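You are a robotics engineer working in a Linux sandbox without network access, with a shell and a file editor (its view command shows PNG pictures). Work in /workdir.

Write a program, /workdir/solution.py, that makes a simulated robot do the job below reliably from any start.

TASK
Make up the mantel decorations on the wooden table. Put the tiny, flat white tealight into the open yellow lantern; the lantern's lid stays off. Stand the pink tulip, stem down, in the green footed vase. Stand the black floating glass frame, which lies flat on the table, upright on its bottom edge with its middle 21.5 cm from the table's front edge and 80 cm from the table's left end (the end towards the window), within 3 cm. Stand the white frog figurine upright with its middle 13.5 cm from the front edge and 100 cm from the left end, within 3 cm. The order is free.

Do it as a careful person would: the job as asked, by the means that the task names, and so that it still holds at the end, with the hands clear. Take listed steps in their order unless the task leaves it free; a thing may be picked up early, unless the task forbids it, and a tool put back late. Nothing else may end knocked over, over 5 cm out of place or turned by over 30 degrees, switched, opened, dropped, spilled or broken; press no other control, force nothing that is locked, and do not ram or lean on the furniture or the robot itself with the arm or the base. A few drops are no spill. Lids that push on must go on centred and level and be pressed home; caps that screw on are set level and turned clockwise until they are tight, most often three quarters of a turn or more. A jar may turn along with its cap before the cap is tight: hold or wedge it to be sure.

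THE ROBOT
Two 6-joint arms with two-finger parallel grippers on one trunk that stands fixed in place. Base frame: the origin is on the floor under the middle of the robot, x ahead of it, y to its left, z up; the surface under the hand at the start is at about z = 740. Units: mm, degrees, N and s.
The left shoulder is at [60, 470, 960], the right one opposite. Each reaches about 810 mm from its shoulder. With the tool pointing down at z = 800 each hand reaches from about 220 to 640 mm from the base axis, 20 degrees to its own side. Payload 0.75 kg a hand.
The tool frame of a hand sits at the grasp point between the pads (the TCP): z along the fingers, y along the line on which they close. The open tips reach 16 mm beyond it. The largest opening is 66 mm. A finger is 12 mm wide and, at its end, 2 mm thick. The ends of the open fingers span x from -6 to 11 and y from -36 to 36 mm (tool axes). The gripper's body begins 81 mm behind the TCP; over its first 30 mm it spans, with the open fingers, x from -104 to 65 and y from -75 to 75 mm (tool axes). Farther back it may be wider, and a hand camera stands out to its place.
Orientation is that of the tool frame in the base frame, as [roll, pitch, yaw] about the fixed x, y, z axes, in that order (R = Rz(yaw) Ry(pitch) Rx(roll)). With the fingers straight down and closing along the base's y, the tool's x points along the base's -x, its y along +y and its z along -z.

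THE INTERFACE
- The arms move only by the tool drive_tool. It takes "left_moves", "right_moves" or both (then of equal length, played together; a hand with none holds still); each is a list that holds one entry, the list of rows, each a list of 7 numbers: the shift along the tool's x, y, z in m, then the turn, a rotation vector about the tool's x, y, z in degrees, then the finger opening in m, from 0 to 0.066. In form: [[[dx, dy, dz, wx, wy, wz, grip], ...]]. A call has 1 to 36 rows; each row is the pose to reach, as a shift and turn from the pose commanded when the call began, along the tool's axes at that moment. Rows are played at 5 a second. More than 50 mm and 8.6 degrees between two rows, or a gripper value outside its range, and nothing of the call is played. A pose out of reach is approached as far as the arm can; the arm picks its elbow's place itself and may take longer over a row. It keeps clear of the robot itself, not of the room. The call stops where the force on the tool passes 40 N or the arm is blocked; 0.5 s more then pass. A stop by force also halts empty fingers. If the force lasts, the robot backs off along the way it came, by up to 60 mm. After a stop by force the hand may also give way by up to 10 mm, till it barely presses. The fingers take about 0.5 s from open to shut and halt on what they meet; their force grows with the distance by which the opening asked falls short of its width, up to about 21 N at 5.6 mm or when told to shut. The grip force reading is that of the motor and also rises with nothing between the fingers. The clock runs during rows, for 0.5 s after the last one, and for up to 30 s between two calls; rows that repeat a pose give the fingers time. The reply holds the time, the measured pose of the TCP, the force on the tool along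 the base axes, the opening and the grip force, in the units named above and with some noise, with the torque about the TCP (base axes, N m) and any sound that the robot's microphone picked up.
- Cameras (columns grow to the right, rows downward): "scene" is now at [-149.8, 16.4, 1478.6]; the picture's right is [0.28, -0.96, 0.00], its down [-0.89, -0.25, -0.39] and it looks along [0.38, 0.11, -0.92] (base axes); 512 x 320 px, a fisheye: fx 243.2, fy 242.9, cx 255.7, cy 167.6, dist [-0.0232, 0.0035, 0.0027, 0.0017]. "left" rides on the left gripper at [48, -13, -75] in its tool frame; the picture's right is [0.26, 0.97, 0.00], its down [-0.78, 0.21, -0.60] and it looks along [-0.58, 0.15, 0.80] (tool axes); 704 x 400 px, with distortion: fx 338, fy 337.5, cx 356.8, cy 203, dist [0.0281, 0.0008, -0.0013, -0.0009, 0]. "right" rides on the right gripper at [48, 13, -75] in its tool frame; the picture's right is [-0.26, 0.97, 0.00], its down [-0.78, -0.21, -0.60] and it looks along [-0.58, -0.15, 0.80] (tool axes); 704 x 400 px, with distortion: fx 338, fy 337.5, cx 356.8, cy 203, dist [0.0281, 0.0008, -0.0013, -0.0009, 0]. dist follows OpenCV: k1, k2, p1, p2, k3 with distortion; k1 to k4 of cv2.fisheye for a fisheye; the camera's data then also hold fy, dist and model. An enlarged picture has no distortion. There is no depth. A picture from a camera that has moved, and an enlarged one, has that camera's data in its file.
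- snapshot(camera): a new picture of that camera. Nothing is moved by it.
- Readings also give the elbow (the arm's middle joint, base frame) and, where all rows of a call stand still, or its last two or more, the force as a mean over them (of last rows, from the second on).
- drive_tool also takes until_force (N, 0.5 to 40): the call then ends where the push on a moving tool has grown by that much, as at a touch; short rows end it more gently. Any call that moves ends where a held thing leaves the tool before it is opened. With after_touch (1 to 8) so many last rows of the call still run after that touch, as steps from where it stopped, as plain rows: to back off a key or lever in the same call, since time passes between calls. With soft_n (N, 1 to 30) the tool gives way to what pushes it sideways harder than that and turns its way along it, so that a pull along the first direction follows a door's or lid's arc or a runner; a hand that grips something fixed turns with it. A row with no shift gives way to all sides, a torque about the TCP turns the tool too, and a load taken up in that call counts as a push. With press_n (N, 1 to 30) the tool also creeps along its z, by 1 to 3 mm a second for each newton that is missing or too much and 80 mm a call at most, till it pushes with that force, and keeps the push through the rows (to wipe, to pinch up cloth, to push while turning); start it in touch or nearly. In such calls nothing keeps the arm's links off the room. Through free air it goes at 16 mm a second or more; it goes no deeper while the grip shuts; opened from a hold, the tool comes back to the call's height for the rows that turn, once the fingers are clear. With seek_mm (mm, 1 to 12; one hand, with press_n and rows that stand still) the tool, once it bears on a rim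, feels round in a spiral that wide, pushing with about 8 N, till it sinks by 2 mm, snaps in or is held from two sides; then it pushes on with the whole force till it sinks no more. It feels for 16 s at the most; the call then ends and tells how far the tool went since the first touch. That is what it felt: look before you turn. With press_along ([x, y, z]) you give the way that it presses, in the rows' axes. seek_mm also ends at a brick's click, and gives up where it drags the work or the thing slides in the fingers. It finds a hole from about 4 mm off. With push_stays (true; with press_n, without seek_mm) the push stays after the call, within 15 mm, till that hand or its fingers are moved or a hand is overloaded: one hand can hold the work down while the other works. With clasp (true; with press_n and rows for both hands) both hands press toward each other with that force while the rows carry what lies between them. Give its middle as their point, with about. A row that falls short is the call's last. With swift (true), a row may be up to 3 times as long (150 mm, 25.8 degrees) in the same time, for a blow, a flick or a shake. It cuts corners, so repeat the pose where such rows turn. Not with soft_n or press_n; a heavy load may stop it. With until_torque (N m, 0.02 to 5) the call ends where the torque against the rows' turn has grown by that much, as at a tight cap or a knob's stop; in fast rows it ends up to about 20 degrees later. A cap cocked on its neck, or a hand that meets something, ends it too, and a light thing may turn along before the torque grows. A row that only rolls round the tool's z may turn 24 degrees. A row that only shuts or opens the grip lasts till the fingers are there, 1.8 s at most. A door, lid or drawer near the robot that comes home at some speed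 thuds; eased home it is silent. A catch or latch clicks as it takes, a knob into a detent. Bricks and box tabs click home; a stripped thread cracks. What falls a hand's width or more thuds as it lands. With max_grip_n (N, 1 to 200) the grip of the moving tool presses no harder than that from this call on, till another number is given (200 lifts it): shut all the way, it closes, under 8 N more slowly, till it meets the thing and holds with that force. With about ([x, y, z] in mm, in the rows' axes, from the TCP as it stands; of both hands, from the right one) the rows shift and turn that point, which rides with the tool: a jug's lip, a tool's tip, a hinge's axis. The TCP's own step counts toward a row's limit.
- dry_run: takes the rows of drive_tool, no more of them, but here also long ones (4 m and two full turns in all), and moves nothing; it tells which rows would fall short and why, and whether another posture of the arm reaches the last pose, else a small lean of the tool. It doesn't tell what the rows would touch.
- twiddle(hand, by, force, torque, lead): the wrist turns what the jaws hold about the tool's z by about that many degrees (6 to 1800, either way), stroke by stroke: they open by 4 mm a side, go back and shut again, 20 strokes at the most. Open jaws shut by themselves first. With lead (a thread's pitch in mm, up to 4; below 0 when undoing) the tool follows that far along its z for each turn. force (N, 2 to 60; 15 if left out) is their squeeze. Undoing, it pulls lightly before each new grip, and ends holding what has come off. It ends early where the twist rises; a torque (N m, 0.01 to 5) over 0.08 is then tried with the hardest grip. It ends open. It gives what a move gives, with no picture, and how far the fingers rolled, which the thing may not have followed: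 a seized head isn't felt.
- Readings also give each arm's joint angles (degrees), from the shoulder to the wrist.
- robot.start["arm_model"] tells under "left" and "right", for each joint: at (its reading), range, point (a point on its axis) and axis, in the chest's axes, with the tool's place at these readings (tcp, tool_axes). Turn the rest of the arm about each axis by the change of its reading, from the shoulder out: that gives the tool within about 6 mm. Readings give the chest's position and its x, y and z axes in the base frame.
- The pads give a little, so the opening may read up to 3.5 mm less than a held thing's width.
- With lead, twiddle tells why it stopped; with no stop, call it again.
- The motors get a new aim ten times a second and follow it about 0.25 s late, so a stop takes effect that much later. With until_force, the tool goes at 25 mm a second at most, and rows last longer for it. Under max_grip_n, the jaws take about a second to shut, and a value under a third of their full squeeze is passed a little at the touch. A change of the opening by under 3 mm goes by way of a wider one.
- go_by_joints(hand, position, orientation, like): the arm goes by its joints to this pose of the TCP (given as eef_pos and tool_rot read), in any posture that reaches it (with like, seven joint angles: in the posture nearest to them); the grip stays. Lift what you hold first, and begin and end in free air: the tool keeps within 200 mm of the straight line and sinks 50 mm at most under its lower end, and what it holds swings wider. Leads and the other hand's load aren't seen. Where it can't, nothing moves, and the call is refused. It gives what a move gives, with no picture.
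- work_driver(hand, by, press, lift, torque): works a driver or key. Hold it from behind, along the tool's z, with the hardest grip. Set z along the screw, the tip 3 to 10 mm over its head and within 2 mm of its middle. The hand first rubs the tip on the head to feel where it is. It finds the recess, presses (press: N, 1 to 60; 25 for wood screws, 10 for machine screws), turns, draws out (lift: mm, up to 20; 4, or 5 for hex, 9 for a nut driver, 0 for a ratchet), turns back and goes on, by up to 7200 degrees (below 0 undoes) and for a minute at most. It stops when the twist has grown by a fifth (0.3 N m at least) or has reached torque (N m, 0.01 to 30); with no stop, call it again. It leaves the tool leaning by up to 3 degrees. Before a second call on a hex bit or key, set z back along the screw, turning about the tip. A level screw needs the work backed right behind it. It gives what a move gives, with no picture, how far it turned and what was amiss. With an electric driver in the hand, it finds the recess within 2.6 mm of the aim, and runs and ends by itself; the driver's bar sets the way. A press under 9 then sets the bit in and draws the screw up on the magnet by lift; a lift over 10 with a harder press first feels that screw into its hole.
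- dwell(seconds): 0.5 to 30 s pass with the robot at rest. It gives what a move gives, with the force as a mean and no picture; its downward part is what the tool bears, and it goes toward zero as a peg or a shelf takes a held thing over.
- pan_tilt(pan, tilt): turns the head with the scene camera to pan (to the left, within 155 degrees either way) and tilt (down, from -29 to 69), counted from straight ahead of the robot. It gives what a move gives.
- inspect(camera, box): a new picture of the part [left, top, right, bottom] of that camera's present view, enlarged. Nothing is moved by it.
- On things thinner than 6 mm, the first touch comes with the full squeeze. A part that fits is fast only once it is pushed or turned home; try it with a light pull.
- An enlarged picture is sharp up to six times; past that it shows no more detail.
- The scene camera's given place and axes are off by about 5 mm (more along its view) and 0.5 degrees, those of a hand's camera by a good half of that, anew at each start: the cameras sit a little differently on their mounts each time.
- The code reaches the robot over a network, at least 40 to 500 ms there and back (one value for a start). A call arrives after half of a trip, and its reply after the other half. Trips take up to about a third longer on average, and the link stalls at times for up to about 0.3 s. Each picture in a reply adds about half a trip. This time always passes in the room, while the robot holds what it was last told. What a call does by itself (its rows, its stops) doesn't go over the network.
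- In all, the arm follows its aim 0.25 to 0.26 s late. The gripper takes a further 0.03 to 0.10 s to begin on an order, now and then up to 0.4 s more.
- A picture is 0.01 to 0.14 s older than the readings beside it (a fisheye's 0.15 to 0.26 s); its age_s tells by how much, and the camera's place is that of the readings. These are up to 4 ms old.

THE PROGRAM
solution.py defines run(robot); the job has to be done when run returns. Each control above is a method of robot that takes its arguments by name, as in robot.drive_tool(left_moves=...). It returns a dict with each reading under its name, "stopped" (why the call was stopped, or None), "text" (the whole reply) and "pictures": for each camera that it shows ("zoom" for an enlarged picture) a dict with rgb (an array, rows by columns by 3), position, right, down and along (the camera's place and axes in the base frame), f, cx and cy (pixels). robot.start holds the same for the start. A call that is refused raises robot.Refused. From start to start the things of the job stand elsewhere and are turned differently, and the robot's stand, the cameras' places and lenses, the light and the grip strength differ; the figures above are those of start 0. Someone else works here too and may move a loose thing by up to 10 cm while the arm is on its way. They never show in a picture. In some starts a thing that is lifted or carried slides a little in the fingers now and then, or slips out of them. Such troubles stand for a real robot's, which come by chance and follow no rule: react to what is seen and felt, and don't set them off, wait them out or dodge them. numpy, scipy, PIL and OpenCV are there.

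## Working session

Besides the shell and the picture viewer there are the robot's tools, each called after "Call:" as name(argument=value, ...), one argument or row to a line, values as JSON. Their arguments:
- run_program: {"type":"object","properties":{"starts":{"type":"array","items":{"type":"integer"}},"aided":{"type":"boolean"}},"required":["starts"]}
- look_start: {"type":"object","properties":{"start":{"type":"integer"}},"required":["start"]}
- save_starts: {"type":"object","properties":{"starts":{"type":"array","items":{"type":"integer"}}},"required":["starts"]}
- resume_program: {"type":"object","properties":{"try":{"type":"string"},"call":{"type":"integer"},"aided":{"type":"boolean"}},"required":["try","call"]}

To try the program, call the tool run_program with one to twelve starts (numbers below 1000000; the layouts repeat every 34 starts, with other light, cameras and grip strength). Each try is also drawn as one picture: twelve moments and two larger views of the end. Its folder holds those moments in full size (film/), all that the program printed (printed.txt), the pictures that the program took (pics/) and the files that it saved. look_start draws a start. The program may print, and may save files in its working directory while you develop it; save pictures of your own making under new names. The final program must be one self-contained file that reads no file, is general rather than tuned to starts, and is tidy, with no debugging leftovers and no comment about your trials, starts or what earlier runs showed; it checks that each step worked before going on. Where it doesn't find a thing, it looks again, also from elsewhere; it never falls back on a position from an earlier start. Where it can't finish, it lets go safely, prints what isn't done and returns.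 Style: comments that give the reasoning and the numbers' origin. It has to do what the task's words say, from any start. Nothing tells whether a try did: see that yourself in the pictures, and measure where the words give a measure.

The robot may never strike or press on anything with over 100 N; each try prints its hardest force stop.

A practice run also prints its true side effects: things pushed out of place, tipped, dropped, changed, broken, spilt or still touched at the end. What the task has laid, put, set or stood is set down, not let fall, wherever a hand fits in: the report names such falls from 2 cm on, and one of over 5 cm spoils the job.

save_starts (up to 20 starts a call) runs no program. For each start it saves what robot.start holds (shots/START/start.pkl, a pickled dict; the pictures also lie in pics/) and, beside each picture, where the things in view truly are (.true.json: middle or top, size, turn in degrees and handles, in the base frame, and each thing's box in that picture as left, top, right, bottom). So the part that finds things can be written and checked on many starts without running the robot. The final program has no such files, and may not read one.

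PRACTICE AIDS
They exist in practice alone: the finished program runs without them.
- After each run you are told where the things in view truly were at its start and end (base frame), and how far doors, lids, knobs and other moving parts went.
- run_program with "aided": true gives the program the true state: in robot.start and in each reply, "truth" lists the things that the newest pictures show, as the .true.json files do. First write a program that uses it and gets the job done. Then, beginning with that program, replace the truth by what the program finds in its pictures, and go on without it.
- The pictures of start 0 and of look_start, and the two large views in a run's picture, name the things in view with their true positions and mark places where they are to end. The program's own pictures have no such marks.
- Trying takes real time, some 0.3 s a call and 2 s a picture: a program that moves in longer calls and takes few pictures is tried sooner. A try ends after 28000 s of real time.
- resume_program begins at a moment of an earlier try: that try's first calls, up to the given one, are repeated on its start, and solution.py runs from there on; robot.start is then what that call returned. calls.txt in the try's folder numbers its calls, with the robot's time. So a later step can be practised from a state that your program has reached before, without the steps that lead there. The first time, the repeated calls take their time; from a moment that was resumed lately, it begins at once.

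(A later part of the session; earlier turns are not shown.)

Call:
run_program(
  starts=[102,103,104,105,112,121,128,134],
  aided=true,
)

```text
start 102: the program ran to its end; ended at 435 s after 191 calls; force stops 0; side effects: none; picture: runs/016_start102/film.png
truly, at the start (base frame, mm): tealight middle [350.0, 417.0, 748.0], turned -89.0 degrees; ceramic lantern middle [393.0, 147.0, 848.0], turned 119.0 degrees; silk tulip middle [416.0, 259.0, 751.0], turned -90.0 degrees; footed vase middle [462.0, 419.0, 828.0], turned 161.0 degrees; floating frame middle [404.0, -180.0, 755.0], turned 90.0 degrees; framing table top [575.0, -150.0, 740.0], turned -90.0 degrees; frog figurine middle [375.0, -340.0, 790.0], turned -90.0 degrees; glazed poppy photo middle [403.0, -180.0, 756.0], turned 90.0 degrees; floating frame pane middle [403.0, -180.0, 754.0], turned 90.0 degrees
truly, at the end (base frame, mm): tealight middle [392.0, 148.0, 753.0], turned -179.0 degrees; ceramic lantern middle [393.0, 147.0, 848.0], turned 118.0 degrees; silk tulip middle [468.0, 440.0, 897.0], turned -168.0 degrees; footed vase middle [462.0, 419.0, 828.0], turned 160.0 degrees; floating frame middle [464.0, -48.0, 854.0], turned 88.0 degrees; frog figurine middle [388.0, -251.0, 790.0], turned -90.0 degrees
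truly, parts that move: green candle key slides from 0 (shut) to 2 (open) mm: -0 at the start, -0 to -0 on the way, -0 at the end; cream candle key slides from 0 (shut) to 2 (open) mm: -0 at the start, -0 to -0 on the way, -0 at the end; minute hand turns from 0 (shut) to 360 (open) degrees: 0 at the start, 0 to 0 on the way, 0 at the end; hour hand turns from 0 (shut) to 360 (open) degrees: -0 at the start, -0 to -0 on the way, -0 at the end; second hand turns from 0 (shut) to 360 (open) degrees: -0 at the start, -0 to -0 on the way, -0 at the end; left framing table drawer slides from 0 (shut) to 685 (open) mm: 0 at the start, 0 to 0 on the way, 0 at the end; small spray bottle trigger turns from 0 (shut) to 20 (open) degrees: -0 at the start, -0 to -0 on the way, -0 at the end; right framing table drawer slides from 0 (shut) to 685 (open) mm: 0 at the start, 0 to 0 on the way, 0 at the end
All four decorations are in place.

start 103: the program ran to its end; ended at 553 s after 261 calls; force stops 0; side effects: white frog tipped; picture: runs/016_start103/film.png
truly, at the start (base frame, mm): tealight middle [290.0, 350.0, 748.0], turned -90.0 degrees; ceramic lantern middle [362.0, 181.0, 848.0], turned -68.0 degrees; silk tulip middle [366.0, 309.0, 751.0], turned -90.0 degrees; footed vase middle [302.0, 456.0, 828.0], turned -40.0 degrees; floating frame middle [354.0, -130.0, 755.0], turned 90.0 degrees; framing table top [525.0, -100.0, 740.0], turned -90.0 degrees; frog figurine middle [352.0, -452.0, 790.0], turned -90.0 degrees; top rail middle [580.0, -350.0, 957.0], turned 78.0 degrees; glazed beach photo middle [580.0, -350.0, 853.0], turned 78.0 degrees; flameless candle middle [530.0, 320.0, 791.0], turned -90.0 degrees
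truly, at the end (base frame, mm): tealight middle [364.0, 180.0, 753.0], turned -36.0 degrees; ceramic lantern middle [362.0, 181.0, 848.0], turned -68.0 degrees; silk tulip middle [299.0, 472.0, 892.0], turned -163.0 degrees; footed vase middle [302.0, 456.0, 828.0], turned -40.0 degrees; floating frame middle [411.0, -4.0, 854.0], turned 89.0 degrees; frog figurine middle [391.0, -562.0, 772.0], turned -111.0 degrees
truly, parts that move: green candle key slides from 0 (shut) to 2 (open) mm: -0 at the start, -0 to -0 on the way, -0 at the end; minute hand turns from 0 (shut) to 360 (open) degrees: 0 at the start, 0 to 0 on the way, 0 at the end; second hand turns from 0 (shut) to 360 (open) degrees: -0 at the start, -0 to -0 on the way, -0 at the end; cream candle key slides from 0 (shut) to 2 (open) mm: -0 at the start, -0 to -0 on the way, -0 at the end; hour hand turns from 0 (shut) to 360 (open) degrees: -0 at the start, -0 to -0 on the way, -0 at the end; right framing table drawer slides from 0 (shut) to 685 (open) mm: 0 at the start, 0 to 0 on the way, 0 at the end
Putting the frog at its place: no hand has room to take the frog to its place.
Putting the frog at its place: no hand has room to take the frog to its place.
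Putting the frog at its place: no hand has room to take the frog to its place.
Putting the frog at its place: no hand has room to take the frog to its place.
Putting the frog at its place: no hand has room to take the frog to its place.
Putting the frog at its place: no hand has room to take the frog to its place.
Not done: putting the frog at its place.

start 104: the program ran to its end; ended at 321 s after 141 calls; force stops 0; side effects: none; picture: runs/016_start104/film.png
truly, at the start (base frame, mm): tealight middle [325.0, 435.0, 748.0], turned 146.0 degrees; ceramic lantern middle [495.0, 211.0, 848.0], turned -176.0 degrees; silk tulip middle [466.0, 309.0, 751.0], turned -90.0 degrees; footed vase middle [434.0, 499.0, 828.0], turned 23.0 degrees; floating frame middle [454.0, -130.0, 755.0], turned 90.0 degrees; framing table top [625.0, -100.0, 740.0], turned -90.0 degrees; frog figurine middle [388.0, -441.0, 790.0], turned -90.0 degrees; glazed poppy photo middle [453.0, -130.0, 756.0], turned 90.0 degrees; floating frame pane middle [453.0, -130.0, 754.0], turned 90.0 degrees
truly, at the end (base frame, mm): tealight middle [494.0, 213.0, 753.0], turned 131.0 degrees; ceramic lantern middle [495.0, 211.0, 848.0], turned -176.0 degrees; silk tulip middle [393.0, 205.0, 752.0], turned -173.0 degrees; footed vase middle [434.0, 499.0, 828.0], turned 23.0 degrees; floating frame middle [454.0, -130.0, 755.0], turned 90.0 degrees; framing table top [625.0, -100.0, 740.0], turned -90.0 degrees; frog figurine middle [388.0, -441.0, 790.0], turned -90.0 degrees; flameless candle middle [630.0, 320.0, 791.0], turned -90.0 degrees; cream candle key middle [599.0, 320.0, 760.0], slid to -0.0 (shut 0.0, open 2.0); flameless candle middle [650.0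, 430.0, 806.0], turned -90.0 degrees; autumn print middle [670.0, 150.0, 741.0]; lavender picture middle [805.0, 450.0, 849.0], turned -90.0 degrees; felt buffing block middle [660.0, 570.0, 757.0], turned -10.0 degrees; lantern lid middle [450.0, 650.0, 790.0], turned -90.0 degrees; mountain picture middle [835.0, 450.0, 849.0], turned -90.0 degrees; left framing table drawer middle [653.0, 308.0, 611.0], slid to 0.0 (shut 0.0, open 685.0)
truly, parts that move: green candle key slides from 0 (shut) to 2 (open) mm: -0 at the start, -0 to -0 on the way, -0 at the end; minute hand turns from 0 (shut) to 360 (open) degrees: 0 at the start, 0 to 0 on the way, 0 at the end; hour hand turns from 0 (shut) to 360 (open) degrees: -0 at the start, -0 to -0 on the way, -0 at the end; cream candle key slides from 0 (shut) to 2 (open) mm: -0 at the start, -0 to -0 on the way, -0 at the end; second hand turns from 0 (shut) to 360 (open) degrees: -0 at the start, -0 to -0 on the way, -0 at the end; left framing table drawer slides from 0 (shut) to 685 (open) mm: 0 at the start, 0 to 0 on the way, 0 at the end
The job is not finished: row 12 steps farther than a row can; nothing moved.

start 105: the program ran to its end; ended at 138 s after 51 calls; force stops 0; side effects: none; picture: runs/016_start105/film.png
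truly, at the start (base frame, mm): tealight middle [290.0, 366.0, 748.0], turned -146.0 degrees; ceramic lantern middle [403.0, 138.0, 848.0], turned 15.0 degrees; silk tulip middle [366.0, 259.0, 751.0], turned -90.0 degrees; footed vase middle [410.0, 371.0, 828.0], turned -155.0 degrees; floating frame middle [354.0, -180.0, 755.0], turned 90.0 degrees; framing table top [525.0, -150.0, 740.0], turned -90.0 degrees; frog figurine middle [443.0, -425.0, 790.0], turned -90.0 degrees; glazed poppy photo middle [353.0, -180.0, 756.0], turned 90.0 degrees; floating frame pane middle [353.0, -180.0, 754.0], turned 90.0 degrees; top rail middle [457.0, -180.0, 755.0], turned 90.0 degrees
truly, at the end (base frame, mm): tealight middle [290.0, 366.0, 748.0], turned -146.0 degrees; ceramic lantern middle [403.0, 138.0, 848.0], turned 15.0 degrees; silk tulip middle [366.0, 259.0, 751.0], turned -90.0 degrees; footed vase middle [410.0, 371.0, 828.0], turned -155.0 degrees; floating frame middle [354.0, -180.0, 755.0], turned 90.0 degrees; framing table top [525.0, -150.0, 740.0], turned -90.0 degrees; frog figurine middle [443.0, -425.0, 790.0], turned -90.0 degrees; lantern lid middle [350.0, 600.0, 790.0], turned -90.0 degrees
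truly, parts that move: cream candle key slides from 0 (shut) to 2 (open) mm: -0 at the start, -0 to -0 on the way, -0 at the end; green candle key slides from 0 (shut) to 2 (open) mm: -0 at the start, -0 to -0 on the way, -0 at the end
The job is not finished: the table's front edge was not seen.

start 112: the program ran to its end; ended at 156 s after 51 calls; force stops 0; side effects: none; picture: runs/016_start112/film.png
truly, at the start (base frame, mm): tealight middle [281.0, 513.0, 748.0], turned -55.0 degrees; ceramic lantern middle [388.0, 245.0, 848.0], turned 130.0 degrees; silk tulip middle [366.0, 359.0, 751.0], turned -90.0 degrees; footed vase middle [417.0, 463.0, 828.0], turned -175.0 degrees; floating frame middle [354.0, -80.0, 755.0], turned 90.0 degrees; framing table top [525.0, -50.0, 740.0], turned -90.0 degrees; frog figurine middle [286.0, -291.0, 790.0], turned -90.0 degrees; top rail middle [580.0, -300.0, 957.0], turned 78.0 degrees; flameless candle middle [530.0, 370.0, 791.0], turned -90.0 degrees; glazed beach photo middle [580.0, -300.0, 853.0], turned 78.0 degrees
truly, at the end (base frame, mm): tealight middle [281.0, 513.0, 748.0], turned -55.0 degrees; ceramic lantern middle [388.0, 245.0, 848.0], turned 130.0 degrees; silk tulip middle [366.0, 359.0, 751.0], turned -90.0 degrees; footed vase middle [417.0, 463.0, 828.0], turned -175.0 degrees; floating frame middle [354.0, -80.0, 755.0], turned 90.0 degrees; framing table top [525.0, -50.0, 740.0], turned -90.0 degrees; frog figurine middle [286.0, -291.0, 790.0], turned -90.0 degrees
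truly, parts that move: green candle key slides from 0 (shut) to 2 (open) mm: -0 at the start, -0 to -0 on the way, -0 at the end; cream candle key slides from 0 (shut) to 2 (open) mm: -0 at the start, -0 to -0 on the way, -0 at the end
The job is not finished: the table's front edge was not seen.

start 121: the program ran to its end; ended at 460 s after 185 calls; force stops 0; side effects: none; picture: runs/016_start121/film.png
truly, at the start (base frame, mm): tealight middle [244.0, 363.0, 748.0], turned 176.0 degrees; ceramic lantern middle [307.0, 107.0, 848.0], turned -2.0 degrees; silk tulip middle [366.0, 259.0, 751.0], turned -90.0 degrees; footed vase middle [383.0, 413.0, 828.0], turned -66.0 degrees; floating frame middle [354.0, -180.0, 755.0], turned 90.0 degrees; framing table top [525.0, -150.0, 740.0], turned -90.0 degrees; frog figurine middle [414.0, -424.0, 790.0], turned -90.0 degrees; glazed poppy photo middle [353.0, -180.0, 756.0], turned 90.0 degrees; floating frame pane middle [353.0, -180.0, 754.0], turned 90.0 degrees; top rail middle [457.0, -180.0, 755.0], turned 90.0 degrees
truly, at the end (base frame, mm): tealight middle [305.0, 105.0, 753.0], turned -79.0 degrees; ceramic lantern middle [307.0, 107.0, 848.0], turned -2.0 degrees; silk tulip middle [387.0, 394.0, 892.0], turned 173.0 degrees; footed vase middle [383.0, 413.0, 828.0], turned -66.0 degrees; floating frame middle [414.0, -54.0, 854.0], turned 89.0 degrees; frog figurine middle [330.0, -257.0, 790.0], turned -90.0 degrees; lantern lid middle [350.0, 600.0, 790.0], turned -90.0 degrees
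truly, parts that move: cream candle key slides from 0 (shut) to 2 (open) mm: -0 at the start, -0 to -0 on the way, -0 at the end; green candle key slides from 0 (shut) to 2 (open) mm: -0 at the start, -0 to -0 on the way, -0 at the end; minute hand turns from 0 (shut) to 360 (open) degrees: 0 at the start, 0 to 0 on the way, 0 at the end; second hand turns from 0 (shut) to 360 (open) degrees: -0 at the start, -0 to -0 on the way, -0 at the end; hour hand turns from 0 (shut) to 360 (open) degrees: -0 at the start, -0 to -0 on the way, -0 at the end; right framing table drawer slides from 0 (shut) to 685 (open) mm: 0 at the start, 0 to 0 on the way, 0 at the end
All four decorations are in place.

start 128: the program ran to its end; ended at 1114 s after 582 calls; force stops 0; side effects: white frog tipped; picture: runs/016_start128/film.png
truly, at the start (base frame, mm): tealight middle [369.0, 58.0, 748.0], turned -173.0 degrees; ceramic lantern middle [509.0, 39.0, 848.0], turned -108.0 degrees; silk tulip middle [466.0, 159.0, 751.0], turned -90.0 degrees; footed vase middle [524.0, 311.0, 828.0], turned 98.0 degrees; floating frame middle [454.0, -280.0, 755.0], turned 90.0 degrees; framing table top [625.0, -250.0, 740.0], turned -90.0 degrees; frog figurine middle [408.0, -439.0, 790.0], turned -90.0 degrees; glazed poppy photo middle [453.0, -280.0, 756.0], turned 90.0 degrees; floating frame pane middle [453.0, -280.0, 754.0], turned 90.0 degrees
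truly, at the end (base frame, mm): tealight middle [509.0, 40.0, 753.0], turned -158.0 degrees; ceramic lantern middle [509.0, 39.0, 848.0], turned -108.0 degrees; silk tulip middle [440.0, 306.0, 970.0], turned -88.0 degrees; footed vase middle [524.0, 311.0, 828.0], turned 98.0 degrees; floating frame middle [517.0, -153.0, 854.0], turned 90.0 degrees; framing table top [625.0, -250.0, 740.0], turned -90.0 degrees; frog figurine middle [606.0, -529.0, 773.0], turned -133.0 degrees
truly, parts that move: minute hand turns from 0 (shut) to 360 (open) degrees: 0 at the start, 0 to 0 on the way, 0 at the end; hour hand turns from 0 (shut) to 360 (open) degrees: -0 at the start, -0 to -0 on the way, -0 at the end; second hand turns from 0 (shut) to 360 (open) degrees: -0 at the start, -0 to -0 on the way, -0 at the end; cream candle key slides from 0 (shut) to 2 (open) mm: -0 at the start, -0 to -0 on the way, -0 at the end; green candle key slides from 0 (shut) to 2 (open) mm: -0 at the start, -0 to -0 on the way, -0 at the end; left framing table drawer slides from 0 (shut) to 685 (open) mm: 0 at the start, 0 to 0 on the way, 0 at the end; right framing table drawer slides from 0 (shut) to 685 (open) mm: 0 at the start, 0 to 0 on the way, 0 at the end
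Putting the tealight into the lantern: no hand has room to take the tealight to its place.
Putting the tealight into the lantern: no hand has room to take the tealight to its place.
Putting the frog at its place: the fingers closed to 0 mm: that is not the frog.
Putting the frog at its place: the fingers closed to 0 mm: that is not the frog.
Putting the frog at its place: the fingers closed to 0 mm: that is not the frog.
Putting the tealight into the lantern: no hand has room to take the tealight to its place.
Putting the tealight into the lantern: no hand has room to take the tealight to its place.
Putting the frog at its place: the fingers closed to 9 mm: that is not the frog.
Putting the frog at its place: no hand has room to take the frog to its place.
Putting the tealight into the lantern: no hand has room to take the tealight to its place.
Putting the frog at its place: the fingers closed to 9 mm: that is not the frog.
Not done: putting the tealight into the lantern; the frog at its place.

start 134: the program ran to its end; ended at 152 s after 51 calls; force stops 0; side effects: none; picture: runs/016_start134/film.png
truly, at the start (base frame, mm): tealight middle [317.0, 193.0, 748.0], turned -45.0 degrees; ceramic lantern middle [420.0, 150.0, 848.0], turned -90.0 degrees; silk tulip middle [366.0, 259.0, 751.0], turned -90.0 degrees; footed vase middle [314.0, 390.0, 828.0], turned 177.0 degrees; floating frame middle [354.0, -180.0, 755.0], turned 90.0 degrees; framing table top [525.0, -150.0, 740.0], turned -90.0 degrees; frog figurine middle [390.0, -491.0, 790.0], turned -90.0 degrees; glazed poppy photo middle [353.0, -180.0, 756.0], turned 90.0 degrees; floating frame pane middle [353.0, -180.0, 754.0], turned 90.0 degrees; top rail middle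 [457.0, -180.0, 755.0], turned 90.0 degrees
truly, at the end (base frame, mm): tealight middle [317.0, 193.0, 748.0], turned -45.0 degrees; ceramic lantern middle [420.0, 150.0, 848.0], turned -90.0 degrees; silk tulip middle [366.0, 259.0, 751.0], turned -90.0 degrees; footed vase middle [314.0, 390.0, 828.0], turned 177.0 degrees; floating frame middle [354.0, -180.0, 755.0], turned 90.0 degrees; framing table top [525.0, -150.0, 740.0], turned -90.0 degrees; frog figurine middle [390.0, -491.0, 790.0], turned -90.0 degrees; lantern lid middle [350.0, 600.0, 790.0], turned -90.0 degrees
truly, parts that move: cream candle key slides from 0 (shut) to 2 (open) mm: -0 at the start, -0 to -0 on the way, -0 at the end; minute hand turns from 0 (shut) to 360 (open) degrees: 0 at the start, 0 to 0 on the way, 0 at the end; second hand turns from 0 (shut) to 360 (open) degrees: -0 at the start, -0 to -0 on the way, -0 at the end; hour hand turns from 0 (shut) to 360 (open) degrees: -0 at the start, -0 to -0 on the way, -0 at the end; green candle key slides from 0 (shut) to 2 (open) mm: -0 at the start, -0 to -0 on the way, -0 at the end
The job is not finished: the table's front edge was not seen.
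```

```bash
cd /workdir; cut -c1-190 runs/016_start103/log.txt | head -75; grep -h 'real\|table' runs/016_*/log.txt | grep -v upd
```

```text
  156 #51  calib rms 0.29 n14 [ 1.8 -2.8  6.2 -0.1 -0.2  0.6] [(array([-1. , -0.2,  0.3,  2.4, -0.4, -2. ]), array([ 2.2, -0.7, -0.7])), (array([ 1.1, -0.2,  0.5, -2.6, -2.1, -3.3]), array([
  156 #51  table [203.2 798.6] -0.10 true [205. 800.]
  156 #61     upd lantern seen err [-1.2 -0.4] moved 0 yaw 0
  156 #61     upd vase seen err [-1.4 -0.5] moved 0 yaw 0
  156 #61     upd frame seen err [ 2.8 -0.2] moved 0 yaw -90
  156 #61     upd frog seen err [6.7 0.2] moved 0 yaw 1
  156 #61     upd tulip seen err [5.1 0.6] moved 0 yaw 1
  156 #61     upd tealight seen err [1.1 1.1] moved 0 yaw 0
  156 #61  tealight_done  -> False (0s)
  196 #71        upd vase seen err [2.3 1. ] moved 2 yaw 0
  202 #73    come_in tealight gap 16 tilt 20 n12 q[42, 20, 135, -30, 38, -37] miss [ 1.2 -0.1 -0.1] F [ 4.4 -5.   6.4] -> True (18s)
  204 #74   take  -> left w 36.2 grasp [-0.8 -3.8 19.3] (39s)
  208 #75      held tealight in tool [-0.3 -0.8 11.9] tilt 0 w 36.2 z 934
  222 #83   come_in lantern gap 18 tilt 20 n4 q[44, 28, 70, 0, 102, -1] miss [ 2.  -1.3  0.9] F [ 17.1 -17.9   3. ] -> True (15s)
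  223 #84   SOUND heard: thud
  223 #84      truth tealight [364.0, 181.0, 958.0] -> [364.0, 180.0, 753.0] yaw -36.0 tilt 0
  228 #87  put_tealight  -> None (72s)
  231 #89       follow miss left [-0.3  0.2 -0.5  0.   0.5 -0.1] F [-19.6  17.5 -11.6] q [ 41.  30.  52.   3. 112.  12.]
  232 #91   look_down  -> True (5s)
  232 #91  tealight_done  -> True (7s)
  232 #91  tulip_done  -> False (0s)
  232 #92      upd vase seen err [1.1 3.3] moved 3 yaw 0
  252 #97        upd tulip seen err [ 3.6 -0.1] moved 4 yaw 1
  260 #102        upd lantern seen err [1.2 2.2] moved 1 yaw 0
  268 #106    come_in tulip gap 13 tilt 20 n12 q[25, 30, 114, -27, 20, -130] miss [-3.4 -1.7 -0.5] F [-10.6   4.6   7.3] -> True (23s)
  271 #107       truth silk tulip [366.0, 309.0, 751.0] -> [367.0, 312.0, 755.0] yaw -91.0 tilt 89
  271 #107   take  -> left w 14.4 grasp [-5.8 -0.   4.9] (46s)
  275 #108      held tulip in tool [-95.8  -2.5 -31. ] tilt 89 w 14.4 z 935
  292 #110      held tulip in tool [-95.8   1.4 -32.8] tilt 3 w 14.5 z 1188
  292 #112     fit_held_tulip was [ 303.8  460.7 1088.9] true [[299.0, 466.0, 1087.0], 3] -> seen 0.82 pur 0.77 spill 0.02 mid [ 302.9  469.9 1087.8] tilt 4 (1s)
  292 #112    look_at_tulip  -> False (6s)
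  292 #112   come_in vase gap 18 tilt 107 n13 q[-47, 17, 149, 77, 111, 15] miss [  0.1   1.4 190.9] F [-0.6 -0.6  3.7] -> False (6s)
  295 #115     fit_held_tulip was [ 304.   458.2 1089.1] true [[300.0, 455.0, 1089.0], 3] -> seen 0.83 pur 0.78 spill 0.02 mid [ 304.6  458.9 1089.3] tilt 1 (1s)
  295 #115    look_at_tulip  -> True (5s)
  299 #118     fit_held_tulip was [ 304.1  459.7 1073.8] true [[300.0, 456.0, 1073.0], 3] -> seen 0.83 pur 0.78 spill 0.02 mid [ 305.7  460.9 1073.5] tilt 1 (1s)
  299 #118    look_at_tulip  -> True (6s)
  308 #121   come_in vase gap 8 tilt 110 n13 q[-45, 19, 149, 79, 113, 15] miss [2.2 2.8 0.5] F [-6.5 -7.  10.4] -> True (25s)
  313 #124       truth silk tulip [303.0, 457.0, 899.0] -> [310.0, 464.0, 898.0] yaw -153.0 tilt 8
  316 #125       truth silk tulip [310.0, 464.0, 898.0] -> [301.0, 476.0, 896.0] yaw -162.0 tilt 14
  316 #125   release  -> None (10s)
  316 #125  put_tulip  -> None (123s)
  325 #127      truth silk tulip [301.0, 476.0, 896.0] -> [299.0, 472.0, 892.0] yaw -163.0 tilt 20
  325 #128      upd vase seen err [1. 2.] moved 1 yaw 0
  325 #129  tulip_done  -> True (12s)
  325 #130  frame_done  -> False (2s)
  350 #145    come_in frame gap 18 tilt 0 n5 q[40, 48, 70, 0, 62, -50] miss [-0.5 -0.8 -0.9] F [-2. -2.  5.] -> True (17s)
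  352 #146   take  -> right w 16.2 grasp [  1.6 104.6  17.6] (28s)
  365 #148      held frame in tool [ -0.1 107.2  13.6] tilt 2 w 16.3 z 961
  373 #153   release  -> None (8s)
  373 #153  put_frame  -> None (60s)
  380 #155  frame_done  -> True (7s)
  380 #156  frog_done  -> False (2s)
  387 #158       truth frog figurine [352.0, -452.0, 790.0] -> [348.0, -506.0, 791.0] yaw -105.0 tilt 11
  388 #159       truth frog figurine [348.0, -506.0, 791.0] -> [391.0, -562.0, 772.0] yaw -111.0 tilt 90
  388 #161        upd frog seen err [16. 17.] moved 105 yaw 83
  388 #161    come_in frog gap 18 tilt 0 n6 q[6, 11, 129, 0, 40, -85] miss [-0.1  0.5 79.8] F [-0.8 -1.4  4.8] -> False (5s)
  388 #162       upd frog seen err [16.3 17.4] moved 0 yaw 83
  388 #162   take TROUBLE no hand has room to take the frog to its place
  388 #162  put_frog TROUBLE no hand has room to take the frog to its place
  418 #173      upd frog seen err [134.  872.6] moved 863 yaw -53
  418 #173  recover  -> None (42s)
  418 #174      upd frog seen err [142.  878.2] moved 10 yaw -56
  418 #174  frog_done  -> False (6s)
  418 #175       upd frog seen err [138.7 876.2] moved 4 yaw -54
  418 #175   take TROUBLE no hand has room to take the frog to its place
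  418 #175  put_frog TROUBLE no hand has room to take the frog to its place
  418 #185      upd frog seen err [137.7 875.4] moved 1 yaw -54
  418 #185  recover  -> None (23s)
  418 #186      upd frog seen err [139.8 876.6] moved 2 yaw -56
  418 #186  frog_done  -> False (6s)
  418 #187       upd frog seen err [140.1 877. ] moved 0 yaw -54
  418 #187   take TROUBLE no hand has room to take the frog to its place
  418 #187  put_frog TROUBLE no hand has room to take the frog to its place
  418 #197      upd frog seen err [135.5 872.9] moved 6 yaw -51
  418 #197  recover  -> None (23s)
  159 #51  table [250.4 751.4] 0.20 true [255. 750.]
  432 #191  real 623
  156 #51  table [203.2 798.6] -0.10 true [205. 800.]
  550 #261  real 883
  152 #51  table [311. 790.] -0.70 true [305. 800.]
  316 #140    real 489
  138 #51  real 202
  156 #51  real 233
  162 #51  table [218.9 744.8] -1.10 true [205. 750.]
  456 #185  real 639
  162 #51  table [313.5 643.5] -0.50 true [305. 650.]
 1099 #582  real 1708
  152 #51  real 220
```

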